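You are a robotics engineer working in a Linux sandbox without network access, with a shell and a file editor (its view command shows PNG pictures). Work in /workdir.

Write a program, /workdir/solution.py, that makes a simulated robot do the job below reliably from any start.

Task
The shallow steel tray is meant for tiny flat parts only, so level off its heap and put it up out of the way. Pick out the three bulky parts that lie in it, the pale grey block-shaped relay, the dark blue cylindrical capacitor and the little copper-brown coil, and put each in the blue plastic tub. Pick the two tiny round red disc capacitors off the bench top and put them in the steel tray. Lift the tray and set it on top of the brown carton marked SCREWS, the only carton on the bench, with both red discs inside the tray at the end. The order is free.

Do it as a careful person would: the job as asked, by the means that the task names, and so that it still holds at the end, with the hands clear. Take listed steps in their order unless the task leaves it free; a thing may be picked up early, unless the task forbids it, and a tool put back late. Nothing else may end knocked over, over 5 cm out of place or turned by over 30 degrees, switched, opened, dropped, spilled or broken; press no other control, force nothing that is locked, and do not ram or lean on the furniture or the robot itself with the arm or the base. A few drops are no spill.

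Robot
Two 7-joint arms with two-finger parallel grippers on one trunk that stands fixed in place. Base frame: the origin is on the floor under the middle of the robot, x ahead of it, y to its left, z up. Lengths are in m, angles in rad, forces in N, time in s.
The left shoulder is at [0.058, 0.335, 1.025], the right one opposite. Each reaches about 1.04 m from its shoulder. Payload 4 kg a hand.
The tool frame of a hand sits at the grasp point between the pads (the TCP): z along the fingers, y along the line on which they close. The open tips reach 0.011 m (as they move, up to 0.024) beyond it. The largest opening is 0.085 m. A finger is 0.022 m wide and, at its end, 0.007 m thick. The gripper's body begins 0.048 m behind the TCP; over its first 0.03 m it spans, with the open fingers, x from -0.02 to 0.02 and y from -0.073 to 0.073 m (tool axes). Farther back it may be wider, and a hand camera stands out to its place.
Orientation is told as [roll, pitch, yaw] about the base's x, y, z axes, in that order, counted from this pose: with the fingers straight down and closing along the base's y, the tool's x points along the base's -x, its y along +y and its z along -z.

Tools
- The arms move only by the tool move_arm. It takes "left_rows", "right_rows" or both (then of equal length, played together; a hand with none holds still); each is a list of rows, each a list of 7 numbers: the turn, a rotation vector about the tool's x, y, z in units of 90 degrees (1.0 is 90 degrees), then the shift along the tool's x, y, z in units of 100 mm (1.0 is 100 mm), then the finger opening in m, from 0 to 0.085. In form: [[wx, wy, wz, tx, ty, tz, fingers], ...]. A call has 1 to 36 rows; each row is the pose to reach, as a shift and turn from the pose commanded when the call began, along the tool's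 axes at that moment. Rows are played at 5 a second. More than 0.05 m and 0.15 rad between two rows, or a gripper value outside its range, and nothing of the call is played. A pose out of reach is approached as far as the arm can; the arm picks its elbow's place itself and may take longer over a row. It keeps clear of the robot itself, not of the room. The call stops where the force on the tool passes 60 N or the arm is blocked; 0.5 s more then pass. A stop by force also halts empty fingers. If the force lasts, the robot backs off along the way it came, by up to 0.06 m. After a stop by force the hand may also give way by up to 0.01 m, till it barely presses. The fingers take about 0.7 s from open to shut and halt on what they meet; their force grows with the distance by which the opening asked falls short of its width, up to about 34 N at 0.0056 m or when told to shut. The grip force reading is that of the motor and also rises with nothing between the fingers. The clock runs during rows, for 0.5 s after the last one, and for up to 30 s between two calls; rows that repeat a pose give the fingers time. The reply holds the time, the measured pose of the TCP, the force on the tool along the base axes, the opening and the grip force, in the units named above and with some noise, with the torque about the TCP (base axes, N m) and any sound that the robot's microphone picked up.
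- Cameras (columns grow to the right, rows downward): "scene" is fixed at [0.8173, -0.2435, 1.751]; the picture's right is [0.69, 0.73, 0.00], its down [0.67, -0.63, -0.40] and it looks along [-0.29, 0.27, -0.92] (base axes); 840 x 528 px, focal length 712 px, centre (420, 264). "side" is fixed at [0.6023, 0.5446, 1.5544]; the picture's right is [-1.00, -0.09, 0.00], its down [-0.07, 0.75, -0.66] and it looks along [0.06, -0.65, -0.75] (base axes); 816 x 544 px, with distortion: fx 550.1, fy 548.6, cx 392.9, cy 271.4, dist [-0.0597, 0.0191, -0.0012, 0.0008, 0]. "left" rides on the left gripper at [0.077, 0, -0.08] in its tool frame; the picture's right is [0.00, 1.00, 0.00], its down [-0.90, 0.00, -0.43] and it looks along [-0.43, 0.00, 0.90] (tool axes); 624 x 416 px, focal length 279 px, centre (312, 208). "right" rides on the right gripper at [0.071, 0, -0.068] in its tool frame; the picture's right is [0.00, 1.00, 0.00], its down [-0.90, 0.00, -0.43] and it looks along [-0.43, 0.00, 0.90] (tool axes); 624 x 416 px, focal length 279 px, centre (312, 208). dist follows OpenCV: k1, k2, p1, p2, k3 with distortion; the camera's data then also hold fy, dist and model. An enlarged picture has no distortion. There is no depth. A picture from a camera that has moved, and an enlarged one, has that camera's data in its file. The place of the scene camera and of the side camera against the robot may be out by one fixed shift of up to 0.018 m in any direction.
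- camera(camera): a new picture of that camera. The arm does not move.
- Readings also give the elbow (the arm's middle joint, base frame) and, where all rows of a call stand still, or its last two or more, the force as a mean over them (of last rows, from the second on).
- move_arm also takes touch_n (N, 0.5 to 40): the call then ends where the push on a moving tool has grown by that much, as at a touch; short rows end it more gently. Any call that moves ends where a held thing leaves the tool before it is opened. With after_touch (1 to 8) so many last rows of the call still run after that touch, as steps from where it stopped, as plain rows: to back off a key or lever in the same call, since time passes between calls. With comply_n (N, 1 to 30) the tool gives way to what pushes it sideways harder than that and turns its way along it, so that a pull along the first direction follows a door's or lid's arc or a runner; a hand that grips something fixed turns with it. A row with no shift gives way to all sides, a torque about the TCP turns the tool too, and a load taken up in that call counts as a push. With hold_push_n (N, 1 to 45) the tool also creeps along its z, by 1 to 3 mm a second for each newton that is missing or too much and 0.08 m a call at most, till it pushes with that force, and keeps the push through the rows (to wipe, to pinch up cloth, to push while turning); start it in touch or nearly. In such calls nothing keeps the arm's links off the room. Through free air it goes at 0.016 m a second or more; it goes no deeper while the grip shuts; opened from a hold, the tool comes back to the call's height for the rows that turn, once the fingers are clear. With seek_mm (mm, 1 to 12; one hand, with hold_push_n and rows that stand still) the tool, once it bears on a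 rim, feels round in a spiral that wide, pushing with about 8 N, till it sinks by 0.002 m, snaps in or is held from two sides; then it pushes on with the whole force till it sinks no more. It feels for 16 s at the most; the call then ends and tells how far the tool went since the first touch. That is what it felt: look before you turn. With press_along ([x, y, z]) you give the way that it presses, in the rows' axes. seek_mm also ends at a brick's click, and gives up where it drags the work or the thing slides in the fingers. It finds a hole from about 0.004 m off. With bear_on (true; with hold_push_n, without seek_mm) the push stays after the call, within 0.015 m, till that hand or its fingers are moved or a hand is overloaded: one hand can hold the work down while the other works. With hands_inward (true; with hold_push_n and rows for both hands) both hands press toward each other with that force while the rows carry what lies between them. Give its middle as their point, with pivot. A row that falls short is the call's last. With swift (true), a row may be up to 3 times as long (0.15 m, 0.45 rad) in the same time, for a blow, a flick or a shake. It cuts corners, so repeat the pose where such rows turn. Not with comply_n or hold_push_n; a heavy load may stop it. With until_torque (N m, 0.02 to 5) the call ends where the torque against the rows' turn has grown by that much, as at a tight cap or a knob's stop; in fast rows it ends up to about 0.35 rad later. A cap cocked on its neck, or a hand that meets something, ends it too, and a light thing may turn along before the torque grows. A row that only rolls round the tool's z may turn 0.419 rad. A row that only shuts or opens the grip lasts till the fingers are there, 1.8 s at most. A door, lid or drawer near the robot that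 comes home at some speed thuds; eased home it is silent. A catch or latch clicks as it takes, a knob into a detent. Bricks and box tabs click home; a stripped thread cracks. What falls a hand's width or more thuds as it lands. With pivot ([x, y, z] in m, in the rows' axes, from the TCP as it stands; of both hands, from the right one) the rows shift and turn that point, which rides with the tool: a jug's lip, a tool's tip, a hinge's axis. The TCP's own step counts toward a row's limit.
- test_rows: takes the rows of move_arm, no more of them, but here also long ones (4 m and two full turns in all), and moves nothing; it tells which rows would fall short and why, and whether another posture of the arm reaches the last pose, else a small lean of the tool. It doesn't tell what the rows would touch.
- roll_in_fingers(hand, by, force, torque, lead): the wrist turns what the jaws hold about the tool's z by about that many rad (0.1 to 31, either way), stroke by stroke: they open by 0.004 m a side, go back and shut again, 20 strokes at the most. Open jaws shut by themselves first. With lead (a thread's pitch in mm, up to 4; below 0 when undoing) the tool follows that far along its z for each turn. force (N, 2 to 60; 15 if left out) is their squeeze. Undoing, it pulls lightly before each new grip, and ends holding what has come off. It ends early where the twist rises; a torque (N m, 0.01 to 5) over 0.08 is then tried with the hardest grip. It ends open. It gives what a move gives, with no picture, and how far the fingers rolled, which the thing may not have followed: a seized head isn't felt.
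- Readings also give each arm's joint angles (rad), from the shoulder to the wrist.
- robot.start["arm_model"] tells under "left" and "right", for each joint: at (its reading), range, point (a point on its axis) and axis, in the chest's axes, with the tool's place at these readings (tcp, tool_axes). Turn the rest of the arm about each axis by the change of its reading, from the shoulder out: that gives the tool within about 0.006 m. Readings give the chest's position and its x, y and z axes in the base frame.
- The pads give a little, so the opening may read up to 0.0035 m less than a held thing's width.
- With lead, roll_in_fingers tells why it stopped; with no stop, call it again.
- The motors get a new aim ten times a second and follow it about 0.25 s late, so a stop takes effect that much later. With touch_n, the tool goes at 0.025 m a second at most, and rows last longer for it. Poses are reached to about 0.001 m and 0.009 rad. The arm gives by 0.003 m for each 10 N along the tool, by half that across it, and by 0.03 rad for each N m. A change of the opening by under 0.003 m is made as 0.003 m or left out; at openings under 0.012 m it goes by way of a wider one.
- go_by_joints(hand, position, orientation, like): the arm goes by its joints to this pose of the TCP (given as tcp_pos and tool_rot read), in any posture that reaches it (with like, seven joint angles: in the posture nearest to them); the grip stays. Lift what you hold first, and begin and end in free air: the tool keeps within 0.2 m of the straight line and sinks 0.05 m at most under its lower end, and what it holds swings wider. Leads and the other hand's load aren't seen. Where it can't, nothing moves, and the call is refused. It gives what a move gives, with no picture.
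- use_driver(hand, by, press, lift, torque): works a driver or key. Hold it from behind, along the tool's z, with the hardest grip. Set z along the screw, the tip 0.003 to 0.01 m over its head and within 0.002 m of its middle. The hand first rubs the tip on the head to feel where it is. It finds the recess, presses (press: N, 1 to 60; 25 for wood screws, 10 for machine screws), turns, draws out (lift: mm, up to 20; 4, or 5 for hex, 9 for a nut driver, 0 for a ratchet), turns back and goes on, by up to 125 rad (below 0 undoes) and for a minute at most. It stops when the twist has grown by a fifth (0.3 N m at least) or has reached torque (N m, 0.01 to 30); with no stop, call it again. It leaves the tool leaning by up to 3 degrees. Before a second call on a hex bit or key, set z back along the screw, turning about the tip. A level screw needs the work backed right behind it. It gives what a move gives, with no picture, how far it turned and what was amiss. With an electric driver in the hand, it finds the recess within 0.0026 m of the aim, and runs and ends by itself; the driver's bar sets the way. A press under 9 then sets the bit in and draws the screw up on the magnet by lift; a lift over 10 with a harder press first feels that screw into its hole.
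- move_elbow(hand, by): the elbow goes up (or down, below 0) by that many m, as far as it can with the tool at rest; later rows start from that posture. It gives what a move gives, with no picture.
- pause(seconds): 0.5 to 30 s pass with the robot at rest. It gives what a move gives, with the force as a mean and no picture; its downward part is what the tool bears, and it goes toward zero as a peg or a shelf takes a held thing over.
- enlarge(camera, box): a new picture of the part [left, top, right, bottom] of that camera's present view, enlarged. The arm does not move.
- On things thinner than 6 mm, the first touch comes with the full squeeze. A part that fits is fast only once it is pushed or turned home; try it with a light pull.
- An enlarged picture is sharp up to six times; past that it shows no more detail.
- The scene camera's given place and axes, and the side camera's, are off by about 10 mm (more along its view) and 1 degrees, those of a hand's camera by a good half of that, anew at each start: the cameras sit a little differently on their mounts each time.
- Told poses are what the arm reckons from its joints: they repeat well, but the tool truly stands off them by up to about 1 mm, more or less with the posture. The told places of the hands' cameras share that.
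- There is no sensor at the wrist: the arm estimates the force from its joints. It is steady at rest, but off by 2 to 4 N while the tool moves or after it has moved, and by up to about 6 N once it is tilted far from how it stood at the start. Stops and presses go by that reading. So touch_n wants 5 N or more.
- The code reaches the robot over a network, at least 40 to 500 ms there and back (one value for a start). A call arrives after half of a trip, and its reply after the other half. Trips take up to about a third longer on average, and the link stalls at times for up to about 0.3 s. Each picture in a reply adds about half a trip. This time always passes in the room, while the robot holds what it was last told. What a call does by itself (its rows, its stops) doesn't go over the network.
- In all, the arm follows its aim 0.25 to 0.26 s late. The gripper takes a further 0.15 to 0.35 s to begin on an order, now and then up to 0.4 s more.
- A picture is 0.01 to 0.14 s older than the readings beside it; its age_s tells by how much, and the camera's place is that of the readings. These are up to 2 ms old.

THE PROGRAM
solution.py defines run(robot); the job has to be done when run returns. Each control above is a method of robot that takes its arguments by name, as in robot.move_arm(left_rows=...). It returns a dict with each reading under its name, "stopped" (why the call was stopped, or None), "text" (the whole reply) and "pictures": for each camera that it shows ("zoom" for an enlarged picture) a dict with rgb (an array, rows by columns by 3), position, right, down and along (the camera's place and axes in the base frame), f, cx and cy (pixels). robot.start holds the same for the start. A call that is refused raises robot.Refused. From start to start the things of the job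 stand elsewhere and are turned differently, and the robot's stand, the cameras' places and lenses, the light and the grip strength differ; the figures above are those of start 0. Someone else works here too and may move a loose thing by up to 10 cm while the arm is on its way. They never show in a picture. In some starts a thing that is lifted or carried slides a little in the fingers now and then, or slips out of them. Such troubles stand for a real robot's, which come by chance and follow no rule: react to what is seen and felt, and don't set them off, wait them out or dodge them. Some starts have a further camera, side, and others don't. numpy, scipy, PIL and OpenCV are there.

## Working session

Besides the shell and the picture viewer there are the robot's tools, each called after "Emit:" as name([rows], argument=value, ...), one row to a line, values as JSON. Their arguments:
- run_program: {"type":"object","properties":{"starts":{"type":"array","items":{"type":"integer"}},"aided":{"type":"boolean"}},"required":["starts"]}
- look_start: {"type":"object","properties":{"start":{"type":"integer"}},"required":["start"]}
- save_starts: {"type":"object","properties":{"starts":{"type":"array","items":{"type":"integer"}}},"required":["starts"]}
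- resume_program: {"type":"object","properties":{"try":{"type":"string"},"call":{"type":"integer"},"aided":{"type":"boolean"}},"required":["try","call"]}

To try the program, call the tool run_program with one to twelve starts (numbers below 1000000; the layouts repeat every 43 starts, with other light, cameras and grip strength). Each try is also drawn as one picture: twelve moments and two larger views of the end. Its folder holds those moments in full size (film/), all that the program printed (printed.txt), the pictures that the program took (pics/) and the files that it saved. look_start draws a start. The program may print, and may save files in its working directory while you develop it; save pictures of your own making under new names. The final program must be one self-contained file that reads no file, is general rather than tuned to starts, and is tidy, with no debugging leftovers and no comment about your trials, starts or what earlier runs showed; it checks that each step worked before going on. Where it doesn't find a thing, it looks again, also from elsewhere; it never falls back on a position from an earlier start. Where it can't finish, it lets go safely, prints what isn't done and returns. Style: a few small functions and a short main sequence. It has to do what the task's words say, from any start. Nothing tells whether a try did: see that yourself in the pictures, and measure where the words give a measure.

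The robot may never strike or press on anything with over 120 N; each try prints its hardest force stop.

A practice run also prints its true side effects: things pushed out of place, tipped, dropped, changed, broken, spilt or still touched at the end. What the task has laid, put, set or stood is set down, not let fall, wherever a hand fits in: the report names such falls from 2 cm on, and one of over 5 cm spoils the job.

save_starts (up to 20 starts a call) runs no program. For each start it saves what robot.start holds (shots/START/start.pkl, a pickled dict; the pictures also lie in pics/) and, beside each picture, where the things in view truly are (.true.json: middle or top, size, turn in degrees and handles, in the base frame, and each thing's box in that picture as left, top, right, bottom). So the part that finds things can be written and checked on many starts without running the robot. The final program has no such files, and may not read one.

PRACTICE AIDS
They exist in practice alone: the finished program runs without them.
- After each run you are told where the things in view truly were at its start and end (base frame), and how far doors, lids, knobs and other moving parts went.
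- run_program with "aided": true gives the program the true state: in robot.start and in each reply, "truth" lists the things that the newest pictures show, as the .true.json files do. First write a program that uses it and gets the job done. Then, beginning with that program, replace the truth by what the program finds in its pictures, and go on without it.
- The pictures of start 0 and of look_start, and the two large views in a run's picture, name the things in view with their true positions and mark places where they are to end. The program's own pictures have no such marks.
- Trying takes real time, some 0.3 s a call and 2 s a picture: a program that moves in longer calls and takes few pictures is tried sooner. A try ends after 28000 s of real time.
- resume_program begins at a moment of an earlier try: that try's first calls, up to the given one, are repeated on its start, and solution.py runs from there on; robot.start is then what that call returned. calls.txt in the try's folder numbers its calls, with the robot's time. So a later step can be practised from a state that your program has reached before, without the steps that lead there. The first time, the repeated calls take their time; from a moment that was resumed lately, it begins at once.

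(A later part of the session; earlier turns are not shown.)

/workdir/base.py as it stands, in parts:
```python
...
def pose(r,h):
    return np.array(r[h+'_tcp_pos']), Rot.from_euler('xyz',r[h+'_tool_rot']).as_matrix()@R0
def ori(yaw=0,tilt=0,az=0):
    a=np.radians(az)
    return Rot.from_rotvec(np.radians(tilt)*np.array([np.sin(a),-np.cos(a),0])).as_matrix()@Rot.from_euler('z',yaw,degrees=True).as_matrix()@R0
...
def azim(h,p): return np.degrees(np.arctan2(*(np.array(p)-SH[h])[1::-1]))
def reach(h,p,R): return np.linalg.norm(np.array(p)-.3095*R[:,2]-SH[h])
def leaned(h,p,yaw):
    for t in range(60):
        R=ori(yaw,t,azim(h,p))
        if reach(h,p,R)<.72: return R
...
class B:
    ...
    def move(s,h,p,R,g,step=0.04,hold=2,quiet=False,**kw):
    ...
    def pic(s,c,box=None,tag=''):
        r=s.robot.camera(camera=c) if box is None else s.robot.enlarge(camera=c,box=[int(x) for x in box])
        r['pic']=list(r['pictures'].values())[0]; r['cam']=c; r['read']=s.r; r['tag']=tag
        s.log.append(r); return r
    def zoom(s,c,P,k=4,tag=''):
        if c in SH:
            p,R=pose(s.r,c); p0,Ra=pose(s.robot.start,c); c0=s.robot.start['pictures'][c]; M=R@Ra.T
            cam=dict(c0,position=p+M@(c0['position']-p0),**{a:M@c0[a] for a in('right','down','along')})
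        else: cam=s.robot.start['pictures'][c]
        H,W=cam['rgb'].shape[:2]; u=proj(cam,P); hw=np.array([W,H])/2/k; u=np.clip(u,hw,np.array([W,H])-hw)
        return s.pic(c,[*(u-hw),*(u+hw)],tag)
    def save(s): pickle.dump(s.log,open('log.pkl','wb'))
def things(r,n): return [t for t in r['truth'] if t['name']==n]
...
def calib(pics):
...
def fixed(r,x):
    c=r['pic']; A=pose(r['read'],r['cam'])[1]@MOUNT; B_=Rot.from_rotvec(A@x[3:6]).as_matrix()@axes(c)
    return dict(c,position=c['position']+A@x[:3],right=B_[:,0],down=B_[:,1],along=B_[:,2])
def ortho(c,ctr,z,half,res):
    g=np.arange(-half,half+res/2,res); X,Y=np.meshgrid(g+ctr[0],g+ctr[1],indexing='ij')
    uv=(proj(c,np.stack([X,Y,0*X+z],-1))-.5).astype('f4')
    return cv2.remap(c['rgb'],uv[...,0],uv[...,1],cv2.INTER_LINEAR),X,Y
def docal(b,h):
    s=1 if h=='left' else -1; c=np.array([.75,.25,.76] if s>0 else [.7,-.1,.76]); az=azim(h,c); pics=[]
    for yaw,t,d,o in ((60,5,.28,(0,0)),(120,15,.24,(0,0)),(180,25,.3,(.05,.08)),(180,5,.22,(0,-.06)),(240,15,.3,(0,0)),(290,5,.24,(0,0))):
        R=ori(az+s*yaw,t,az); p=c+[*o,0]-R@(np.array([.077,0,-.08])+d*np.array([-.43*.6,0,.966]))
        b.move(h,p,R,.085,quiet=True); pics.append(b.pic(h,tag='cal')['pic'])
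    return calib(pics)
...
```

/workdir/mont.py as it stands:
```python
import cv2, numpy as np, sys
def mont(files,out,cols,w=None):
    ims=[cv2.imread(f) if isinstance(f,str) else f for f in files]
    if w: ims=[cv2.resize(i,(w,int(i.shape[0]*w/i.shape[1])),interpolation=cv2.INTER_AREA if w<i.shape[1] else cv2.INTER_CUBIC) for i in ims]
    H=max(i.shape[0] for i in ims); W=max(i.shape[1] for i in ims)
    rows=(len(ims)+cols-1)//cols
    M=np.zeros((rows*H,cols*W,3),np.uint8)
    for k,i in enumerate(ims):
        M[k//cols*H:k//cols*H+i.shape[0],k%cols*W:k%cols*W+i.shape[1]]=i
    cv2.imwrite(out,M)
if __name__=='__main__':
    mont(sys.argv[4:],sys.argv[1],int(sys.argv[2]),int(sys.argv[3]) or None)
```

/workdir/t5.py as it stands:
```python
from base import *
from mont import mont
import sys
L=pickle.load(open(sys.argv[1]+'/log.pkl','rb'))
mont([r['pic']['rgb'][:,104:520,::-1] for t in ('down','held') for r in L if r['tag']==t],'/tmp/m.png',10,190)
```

```bash
cd /workdir; cat >> base.py <<'E'
def red(c,ctr,z):
    im,X,Y=ortho(c,ctr,z,.03,.0002); f=cv2.GaussianBlur(im.astype('f4'),(0,0),1.)
    m=((f[...,0]-f[...,1])/(f[...,0]+f[...,1]+10)>.3).astype('u1')
    n,lab,st,ce=cv2.connectedComponentsWithStats(m); k=1+np.argmax(st[1:,4]); m=lab==k
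    p=np.array([X[m].mean(),Y[m].mean(),z])
    g=np.log(f[...,2]+10); th=g-cv2.medianBlur(im[...,2],11).astype('f4').__add__(10).__array__().__class__(0).sum() if 0 else cv2.morphologyEx(g,cv2.MORPH_TOPHAT,np.ones((7,7)))
    from scipy.ndimage import map_coordinates
    a=np.radians(np.arange(0,360,2))[:,None]; r=np.linspace(.0055,.012,20); sc=[]
    for s in(-1,1):
        o=s*(.0013+(r-.0045)*.075); u=p[0]+r*np.cos(a)-o*np.sin(a); v=p[1]+r*np.sin(a)+o*np.cos(a)
        sc.append(np.sqrt(map_coordinates(th,[(u-X[0,0])/.0002,(v-Y[0,0])/.0002],order=1)).mean(1))
    return p,(2*np.argmax(sc[0]*sc[1])+180)%360-180,2*np.sqrt(m.sum()/np.pi)*.2
E
cat > t7.py <<'E'
from base import *
from mont import mont
L=pickle.load(open('runs/007_start19/log.pkl','rb'))
x=np.array([0.2, -0.8, 3.0, 5.0, -0.7, -4.2, 760.9])/1000; ims=[]
for r in L:
    if r['tag'] in('before',):
        c=fixed(r,x); d,l,dia=red(c,[.715,.3],.7629); t=[t for t in things(r,'disc capacitor') if np.hypot(t['centre'][0]-d[0],t['centre'][1]-d[1])<.01][0]
        y=np.radians(t['yaw']); print(d.round(4),l,t['yaw'],round(dia,1),((d-t['centre'])[:2]@np.array([[np.cos(y),-np.sin(y)],[np.sin(y),np.cos(y)]])*1000).round(1))
        im=ortho(c,d,.7629,.015,.0001)[0][...,::-1]; im=cv2.warpAffine(im,cv2.getRotationMatrix2D((150,150),90-l,1),(301,301)); im[::50]//=2; im[:,::50]//=2; ims.append(im[80:220,80:])
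mont(ims,'/tmp/m.png',5)
E
python3 t7.py
cat base.py > solution.py; cat >> solution.py <<'E'
def run(robot):
    b=B(robot); h='left'
    b.move('right',[0.45,-0.4,1.1],ori(-20),0.085,quiet=True)
    x=docal(b,h); H=x[6]
    d=np.array([*sorted(t['centre'] for t in things(robot.start,'disc capacitor'))[0][:2],H+.002]); lead=0
    R=leaned(h,d+[0,0,.08],180); b.move(h,d-.08*R[:,2],R,.016,quiet=True)
    d,lead,dia=red(fixed(b.zoom(h,d,3),x),d,H+.002)
    for tilt,rel,g in ((3,90,.0135),(10,90,.0135),(20,90,.0135),(30,90,.0135),(20,90,.011),(10,100,.0135),(10,80,.0135),(20,10,.006),(20,-10,.006),(20,20,.006),(35,0,.006),(42,0,.006)):
        az=azim(h,d); yaw=az+180+((lead+rel-az+90)%180-90); w=.024 if rel>45 else .016
        R=ori(yaw,tilt,yaw-180)
        b.move(h,d-.06*R[:,2],R,w,quiet=True)
        d,lead,dia=red(fixed(b.zoom(h,d,3,'before'),x),d,H+.002)
        print('== tilt',tilt,'rel',rel,'g',g,'disc',d.round(4),'lead',round(lead),'yaw',round(yaw),'dia',round(dia,2),round(reach(h,d+[0,0,.025],R),3))
        e=R[:,0]*np.sign(R[2,0]); t2=np.radians(2*tilt+.01)
        m=d+(.004*np.array([np.cos(np.radians(lead)),np.sin(np.radians(lead)),0]) if rel>45 else 0)
        low=np.array([m[0],m[1],H])-min(.011,.002/np.tan(t2)+.0005)*e*[1,1,0]
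        p=low+.011*e-.024*R[:,2]
        b.move(h,p+[0,0,.008],R,w,quiet=True)
        b.move(h,p+[0,0,.006],R,w,quiet=True)
        r=b.move(h,p-[0,0,.005],R,w,step=.0015,hold=0,touch_n=5)
        q,R1=pose(b.r,h)
        b.move(h,q-[0,0,.0005],R1,w,quiet=True)
        b.zoom(h,d,4,'down')
        q,R1=pose(b.r,h)
        b.move(h,q,R1,g,hold=5)
        b.move(h,q+[0,0,.03],R,g,step=.01)
        b.zoom(h,d+[0,0,.03],4,'held')
        b.move(h,q+[0,0,.001],R,g,step=.01,quiet=True); q,R1=pose(b.r,h); b.move(h,q,R1,w,hold=4,quiet=True)
        b.move(h,q-.04*R[:,2],R,w,step=.01,quiet=True)
        d,lead,dia=red(fixed(b.zoom(h,d,3,'after'),x),d,H+.002)
    b.save()
    print(' '*2500)
E
```

```text
[0.7092 0.3077 0.7629] -134 -136.0 10.3 [-5.6  0.2]
[0.7097 0.3072 0.7629] -134 -136.0 10.3 [-4.9  0.2]
[0.7096 0.3064 0.7629] -130 -134.0 10.2 [-5.   0.2]
[0.7102 0.3046 0.7629] -128 -131.0 10.1 [-4.8  0.1]
[0.7103 0.3034 0.7629] -128 -130.0 10.0 [-4.7  0.4]
[0.7104 0.3031 0.7629] -130 -132.0 10.0 [-4.6  0.5]
[0.7162 0.3069 0.7629] -100 -100.0 10.0 [-4.1  0.5]
[0.7175 0.2998 0.7629] -106 -109.0 10.0 [-4.1  0.1]
[0.722  0.2942 0.7629] -126 -127.0 10.0 [-4.4  0.5]
[0.7238 0.2947 0.7629] -98 -125.0 10.1 [-4.6  0.1]
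```

View /tmp/m.png

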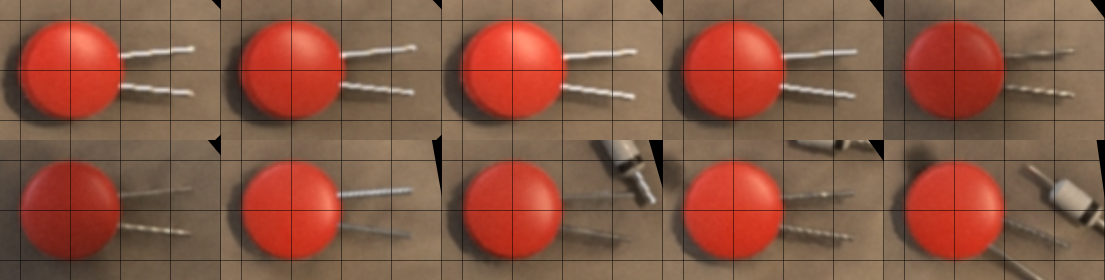

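Emit:
run_program(starts=[14], aided=true)

```text
start 14: the program ran to its end; ended at 278 s after 183 calls; force stops 0; side effects: none; picture: runs/008_start14/film.png
truly, at the start (base frame, m): relay middle [0.72, -0.01, 0.775], turned -180.0 degrees; blue parts tub middle [0.6, -0.125, 0.78], turned -180.0 degrees; capacitor middle [0.642, -0.006, 0.771], turned -90.0 degrees; choke coil middle [0.684, -0.012, 0.77], turned -180.0 degrees; disc capacitor middle [0.797, 0.245, 0.762], turned -109.0 degrees; parts tray middle [0.68, -0.01, 0.77], turned 175.0 degrees; disc capacitor middle [0.699, 0.292, 0.762], turned -129.0 degrees; spares box middle [0.589, -0.274, 0.805], turned 80.0 degrees; far socket switch middle [0.523, 0.345, 0.798], turned to -10.0 degrees (shut -10.0, open 10.0); iron rest middle [0.565, 0.12, 0.782], turned -92.0 degrees; black plug adapter middle [0.514, 0.401, 0.812], turned -120.0 degrees; heat sink middle [0.574, 0.284, 0.775], turned -130.0 degrees; middle socket switch middle [0.545, 0.383, 0.798], turned to -10.0 degrees (shut -10.0, open 10.0); extension board middle [0.528, 0.393, 0.778], turned -120.0 degrees; orange iron plug middle [0.54, 0.434, 0.808], turned -120.0 degrees; near socket switch middle [0.566, 0.419, 0.798], turned to -10.0 degrees (shut -10.0, open 10.0)
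truly, at the end (base frame, m): relay middle [0.72, -0.01, 0.775], turned -180.0 degrees; blue parts tub middle [0.6, -0.125, 0.78], turned -180.0 degrees; capacitor middle [0.642, -0.006, 0.771], turned -90.0 degrees; choke coil middle [0.684, -0.012, 0.77], turned -180.0 degrees; disc capacitor middle [0.797, 0.245, 0.762], turned -109.0 degrees; parts tray middle [0.68, -0.01, 0.77], turned 175.0 degrees; disc capacitor middle [0.7, 0.283, 0.762], turned -117.0 degrees; spares box middle [0.589, -0.274, 0.805], turned 80.0 degrees; screw middle [0.724, 0.261, 0.762], turned 40.0 degrees; diode middle [0.712, 0.29, 0.761], turned -173.0 degrees; black jumper wire middle [0.672, 0.308, 0.761]; screw middle [0.758, 0.292, 0.762], turned 20.0 degrees; tester switch middle [0.715, 0.162, 0.795], turned to -10.0 degrees (shut -10.0, open 10.0); screw middle [0.769, 0.263, 0.762], turned 150.0 degrees; screw middle [0.768, 0.286, 0.762], turned 70.0 degrees; screw middle [0.735, 0.328, 0.762], turned 100.0 degrees
truly, parts that move: far socket switch turns from -10 (shut) to 10 (open) degrees: -10 at the start, -10 to -10 on the way, -10 at the end; middle socket switch turns from -10 (shut) to 10 (open) degrees: -10 at the start, -10 to -10 on the way, -10 at the end; near socket switch turns from -10 (shut) to 10 (open) degrees: -10 at the start, -10 to -10 on the way, -10 at the end; tester switch turns from -10 (shut) to 10 (open) degrees: -10 at the start, -10 to -10 on the way, -10 at the end; red slider slides from 0 (shut) to 12 (open) mm: -0 at the start, -0 to -0 on the way, -0 at the end
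```

```bash
cd /workdir; cut -c1-170 runs/008_start14/printed.txt | sed 's/^left \[[^ ]* *[^ ]* */[/; s/err.*F \[.*\] w/w/; s/ t [0-9.]* *$//' | head -49 | awk '/^==/{printf "\n"} {printf "%s | ", $0}'; sed -i "s/,10,190)/,len([r for r in L if r['tag']=='down']),160)/" t5.py; python3 t5.py runs/008_start14
```

```text
cal 2193 [-0.6, 0.0, -11.9, 2.9, 0.1, -3.3, 761.2] 0.17427203152679122 | 
== tilt 3 rel 90 g 0.0135 disc [0.7016 0.2947 0.7632] lead -128 yaw 140 dia 10.13 0.636 | [0.7807] w 0.0235 0.6 | [0.7847] w 0.0165 8.8 | [0.8147] w 0.0165 9.0 | 
== tilt 10 rel 90 g 0.0135 disc [0.7013 0.2958 0.7632] lead -126 yaw 144 dia 10.07 0.604 | [0.7817] w 0.0241 0.1 | [0.7856] w 0.0159 7.7 | [0.8156] w 0.0128 0.0 | 
== tilt 20 rel 90 g 0.0135 disc [0.7001 0.2962 0.7632] lead -124 yaw 144 dia 10.01 0.56 | [0.7825] w 0.0241 0.1 | [0.7865] w 0.0165 7.9 | [0.8165] w 0.0159 7.3 | 
== tilt 30 rel 90 g 0.0135 disc [0.7    0.2961 0.7632] lead -122 yaw 146 dia 10.0 0.517 | [0.7824] w 0.0244 0.0 | [0.7864] w 0.0159 5.0 | [0.8164] w 0.0133 0.1 | 
== tilt 20 rel 90 g 0.011 disc [0.7027 0.2954 0.7632] lead -130 yaw 142 dia 10.01 0.564 | [0.7825] w 0.0235 0.0 | [0.7866] w 0.0159 16.9 | [0.8166] w 0.0096 0.0 | 
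== tilt 10 rel 100 g 0.0135 disc [0.7007 0.2893 0.7632] lead -120 yaw 160 dia 10.02 0.597 | [0.7817] w 0.0244 0.3 | [0.7855] w 0.0165 8.9 | [0.8155] w 0.0128 0.0 | 
== tilt 10 rel 80 g 0.0135 disc [0.701  0.2879 0.7632] lead -122 yaw 136 dia 10.01 0.608 | [0.7817] w 0.0235 0.0 | [0.7858] w 0.0168 8.6 | [0.8158] w 0.0128 0.0 | 
== tilt 20 rel 10 g 0.006 disc [0.6991 0.2863 0.7632] lead -128 yaw 246 dia 10.03 0.618 | [0.7825] w 0.0159 0.1 | [0.7868] w 0.0084 21.8 | [0.8168] w 0.0064 0.1 | 
== tilt 20 rel -10 g 0.006 disc [0.6993 0.287  0.7632] lead -114 yaw 176 dia 10.03 0.54 | [0.7825] w 0.0157 0.8 | [0.7903] w 0.0049 0.1 | [0.8203] w 0.0052 0.0 | 
== tilt 20 rel 20 g 0.006 disc [0.6993 0.2909 0.7632] lead -112 yaw 88 dia 9.94 0.65 | [0.7825] w 0.0165 0.0 | [0.787 ] w 0.0064 0.0 | [0.817 ] w 0.0064 0.1 | 
== tilt 35 rel 0 g 0.006 disc [0.7006 0.2865 0.7632] lead -114 yaw 246 dia 9.91 0.608 | [0.7821] w 0.0157 0.1 | [0.7862] w 0.0093 9.1 | [0.8162] w 0.0093 8.9 | 
== tilt 42 rel 0 g 0.006 disc [0.7015 0.2863 0.7632] lead -114 yaw 246 dia 9.79 0.608 | [0.7814] w 0.0165 0.2 | [0.7853] w 0.0093 20.2 | [0.8153] w 0.0093 20.4 | 
```

View /tmp/m.png

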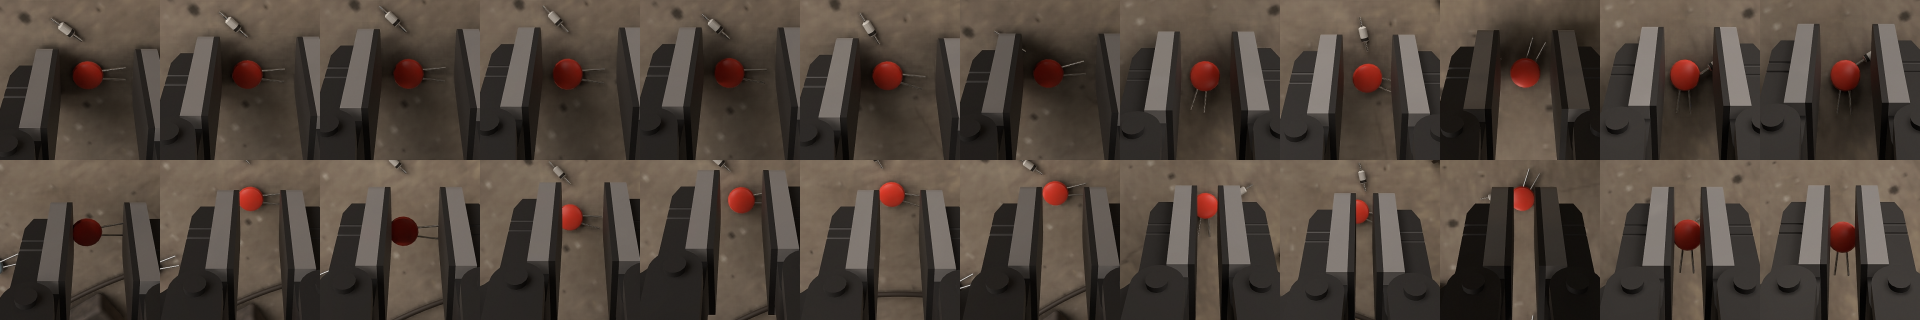

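```bash
cd /workdir; python3 - <<'E'
s=open('solution.py').read()
s=s.replace("min(.011,.002/np.tan(t2)+.0005)","min(.011,.0003/np.tan(t2/2))")
s=s.replace("((3,90,.0135),(10,90,.0135),(20,90,.0135),(30,90,.0135),(20,90,.011),(10,100,.0135),(10,80,.0135),(20,10,.006),(20,-10,.006),(20,20,.006),(35,0,.006),(42,0,.006))","((10,90,.0135),(20,90,.0135),(30,90,.0135),(20,90,.011),(10,100,.0135),(10,80,.0135),(20,10,.006),(20,-10,.006),(20,20,.006),(20,-20,.006),(10,0,.006),(20,0,0),(20,35,.006),(20,-35,.006))")
s=s.replace("    b.save()\n","    b.save()\n")
open('solution.py','w').write(s)
E
cat > show.sh <<'E'
cut -c1-170 $1/printed.txt | sed 's/^left \[[^ ]* *[^ ]* */[/; s/err.*F \[.*\] w/w/; s/ t [0-9.]* *$//' | grep -v '^ *$' | awk '/^==/{printf "\n"} {printf "%s | ", $0}'; python3 t5.py $1
E
```

```text
(no output)
```

Emit:
run_program(starts=[14], aided=true)

```text
start 14: the program ran to its end; ended at 318 s after 211 calls; force stops 0; side effects: none; picture: runs/009_start14/film.png
truly, at the start (base frame, m): relay middle [0.72, -0.01, 0.775], turned -180.0 degrees; blue parts tub middle [0.6, -0.125, 0.78], turned -180.0 degrees; capacitor middle [0.642, -0.006, 0.771], turned -90.0 degrees; choke coil middle [0.684, -0.012, 0.77], turned -180.0 degrees; disc capacitor middle [0.797, 0.245, 0.762], turned -109.0 degrees; parts tray middle [0.68, -0.01, 0.77], turned 175.0 degrees; disc capacitor middle [0.699, 0.292, 0.762], turned -129.0 degrees; spares box middle [0.589, -0.274, 0.805], turned 80.0 degrees; far socket switch middle [0.523, 0.345, 0.798], turned to -10.0 degrees (shut -10.0, open 10.0); iron rest middle [0.565, 0.12, 0.782], turned -92.0 degrees; black plug adapter middle [0.514, 0.401, 0.812], turned -120.0 degrees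; heat sink middle [0.574, 0.284, 0.775], turned -130.0 degrees; middle socket switch middle [0.545, 0.383, 0.798], turned to -10.0 degrees (shut -10.0, open 10.0); extension board middle [0.528, 0.393, 0.778], turned -120.0 degrees; orange iron plug middle [0.54, 0.434, 0.808], turned -120.0 degrees; near socket switch middle [0.566, 0.419, 0.798], turned to -10.0 degrees (shut -10.0, open 10.0)
truly, at the end (base frame, m): relay middle [0.72, -0.01, 0.775], turned -180.0 degrees; blue parts tub middle [0.6, -0.125, 0.78], turned -180.0 degrees; capacitor middle [0.642, -0.006, 0.771], turned -90.0 degrees; choke coil middle [0.684, -0.012, 0.77], turned -180.0 degrees; disc capacitor middle [0.797, 0.245, 0.762], turned -109.0 degrees; parts tray middle [0.68, -0.01, 0.77], turned 175.0 degrees; disc capacitor middle [0.693, 0.296, 0.762], turned -120.0 degrees; spares box middle [0.589, -0.274, 0.805], turned 80.0 degrees; black jumper wire middle [0.672, 0.308, 0.761]; diode middle [0.717, 0.29, 0.761], turned -170.0 degrees; disc capacitor middle [0.698, 0.344, 0.762], turned -110.0 degrees; screw middle [0.724, 0.261, 0.762], turned 40.0 degrees; resistor middle [0.675, 0.348, 0.761], turned -100.0 degrees; red slider middle [0.655, 0.354, 0.774], slid to -0.0 (shut 0.0, open 0.012); screw middle [0.735, 0.328, 0.762], turned 100.0 degrees; slide switch middle [0.654, 0.352, 0.765], turned -94.0 degrees
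truly, parts that move: far socket switch turns from -10 (shut) to 10 (open) degrees: -10 at the start, -10 to -10 on the way, -10 at the end; middle socket switch turns from -10 (shut) to 10 (open) degrees: -10 at the start, -10 to -10 on the way, -10 at the end; near socket switch turns from -10 (shut) to 10 (open) degrees: -10 at the start, -10 to -10 on the way, -10 at the end; tester switch turns from -10 (shut) to 10 (open) degrees: -10 at the start, -10 to -10 on the way, -10 at the end; red slider slides from 0 (shut) to 12 (open) mm: -0 at the start, -0 to -0 on the way, -0 at the end
```

```bash
cd /workdir; sh show.sh runs/009_start14
```

```text
cal 2217 [-0.6, 0.1, -11.8, 3.6, 0.2, -2.4, 760.8] 0.1509129612718707 | 
== tilt 10 rel 90 g 0.0135 disc [0.7012 0.2949 0.7628] lead -126 yaw 140 dia 10.08 0.606 | [0.7814] w 0.0241 0.0 | [0.7857] w 0.0165 9.1 | [0.8157] w 0.0165 8.9 | 
== tilt 20 rel 90 g 0.0135 disc [0.7018 0.2958 0.7628] lead -126 yaw 142 dia 10.02 0.564 | [0.7821] w 0.0241 0.1 | [0.7867] w 0.0165 8.4 | [0.8167] w 0.0165 8.1 | 
== tilt 30 rel 90 g 0.0135 disc [0.7028 0.2958 0.7628] lead -126 yaw 144 dia 9.99 0.523 | [0.7821] w 0.0235 0.1 | [0.7865] w 0.0165 7.6 | [0.8165] w 0.0128 0.0 | 
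== tilt 20 rel 90 g 0.011 disc [0.6976 0.2972 0.7628] lead -132 yaw 142 dia 9.99 0.559 | [0.7821] w 0.0241 0.0 | [0.7865] w 0.0165 18.5 | [0.8165] w 0.0165 18.5 | 
== tilt 10 rel 100 g 0.0135 disc [0.6964 0.2977 0.7628] lead -132 yaw 152 dia 10.11 0.595 | [0.7814] w 0.0244 0.1 | [0.7857] w 0.0168 11.9 | [0.8157] w 0.0168 11.2 | 
== tilt 10 rel 80 g 0.0135 disc [0.6972 0.2981 0.7628] lead -128 yaw 132 dia 10.02 0.607 | [0.7814] w 0.0241 0.0 | [0.7858] w 0.0168 11.1 | [0.8158] w 0.0168 11.3 | 
== tilt 20 rel 10 g 0.006 disc [0.6966 0.2979 0.7628] lead -132 yaw 240 dia 10.02 0.602 | [0.7821] w 0.0159 0.1 | [0.7865] w 0.0093 9.1 | [0.8165] w 0.0093 8.5 | 
== tilt 20 rel -10 g 0.006 disc [0.6961 0.2989 0.7628] lead -122 yaw 228 dia 10.03 0.581 | [0.7821] w 0.0165 0.0 | [0.7866] w 0.0087 20.3 | [0.8166] w 0.0087 20.5 | 
== tilt 20 rel 20 g 0.006 disc [0.6979 0.2993 0.7628] lead 168 yaw 246 dia 10.05 0.614 | [0.7821] w 0.0157 0.1 | [0.7865] w 0.0096 10.9 | [0.8165] w 0.0052 0.0 | 
== tilt 20 rel -20 g 0.006 disc [0.6986 0.299  0.7628] lead -130 yaw 210 dia 10.06 0.559 | [0.7821] w 0.0159 0.1 | [0.7868] w 0.0107 0.1 | [0.8168] w 0.0064 0.1 | 
== tilt 10 rel 0 g 0.006 disc [0.6973 0.298  0.7628] lead -132 yaw 224 dia 10.1 0.609 | [0.7814] w 0.0165 0.1 | [0.7859] w 0.0093 19.7 | [0.8159] w 0.0093 19.9 | 
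== tilt 20 rel 0 g 0 disc [0.6977 0.2977 0.7628] lead -134 yaw 230 dia 10.03 0.586 | [0.7821] w 0.0159 0.1 | [0.7867] w 0.0093 8.4 | [0.8167] w 0.0093 7.6 | 
== tilt 20 rel 35 g 0.006 disc [0.6981 0.2983 0.7628] lead -134 yaw 261 dia 10.03 0.642 | [0.7821] w 0.0157 0.5 | [0.7866] w 0.0096 10.7 | [0.8166] w 0.0096 10.7 | 
== tilt 20 rel -35 g 0.006 disc [0.6978 0.2974 0.7628] lead -134 yaw 193 dia 10.01 0.543 | [0.7821] w 0.0157 0.3 | [0.7866] w 0.0087 20.6 | [0.8166] w 0.0067 0.1 | 
```

View /tmp/m.png

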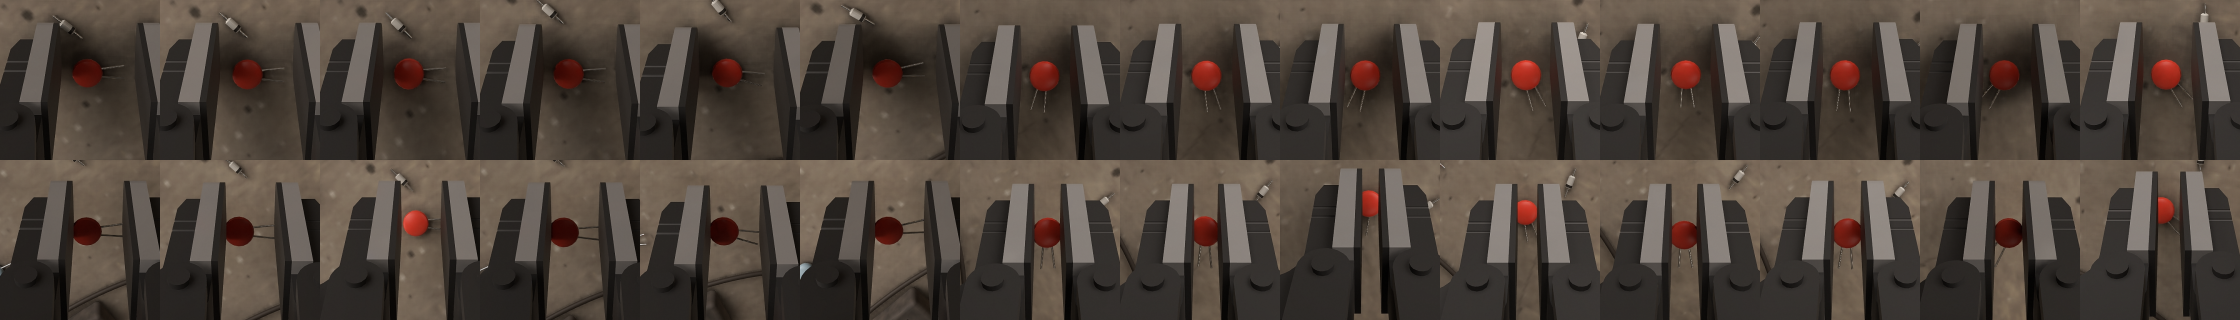

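```bash
cd /workdir
cat base.py > solution.py; cat >> solution.py <<'E'
def aim(h,c,d,yaw,t):
    s=1 if h=='left' else -1; az=azim(h,c); R=ori(az+s*yaw,t,az)
    return np.array(c)-R@(np.array([.077,0,-.08])+d*np.array([-.43,0,.902])),R
def run(robot):
    b=B(robot); T={}
    for h,s in (('right',-1),('left',1)):
        pics=[]
        for xy,d,yaw,t in (((.72,.22),.34,70,10),((.72,.1),.28,125,15),((.74,.05),.36,180,25),((.74,.3),.36,180,25),((.68,.25),.3,235,15),((.74,.2),.34,285,10))[::1]:
            p,R=aim(h,[xy[0],s*xy[1],.76],d,yaw,t)
            b.move(h,p,R,.085,quiet=True); r=b.pic(h,tag='cal'); pics.append(r['pic'])
            print(round(reach(h,p,R),3),p.round(3))
            for t in r['truth']+robot.start['truth']: T[t['name'],tuple(np.round(t['centre'][:2],2)),]=t
        x=calib(pics); b.log[-1]['x']=x
        tg=[t for t in T.values() if t['name']==('parts tray' if s<0 else 'disc capacitor') and t['size'][0]>.0165]
        for t in tg[:2]:
            c=np.array([*t['centre'][:2],.76]); p,R=aim(h,c,.24,180,25.5)
            for o in ((0,-.025),(0,.025),(-.045,.025)):
                b.move(h,p+[*o,0],R,.085,quiet=True); r=b.zoom(h,c,2 if s<0 else 3,'st'); r['ctr']=c
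        b.move(h,[.4,s*.45,1.05],ori(s*180),.085,quiet=True)
    b.save()
    print(' '*2500)
E
```

```text
(no output)
```

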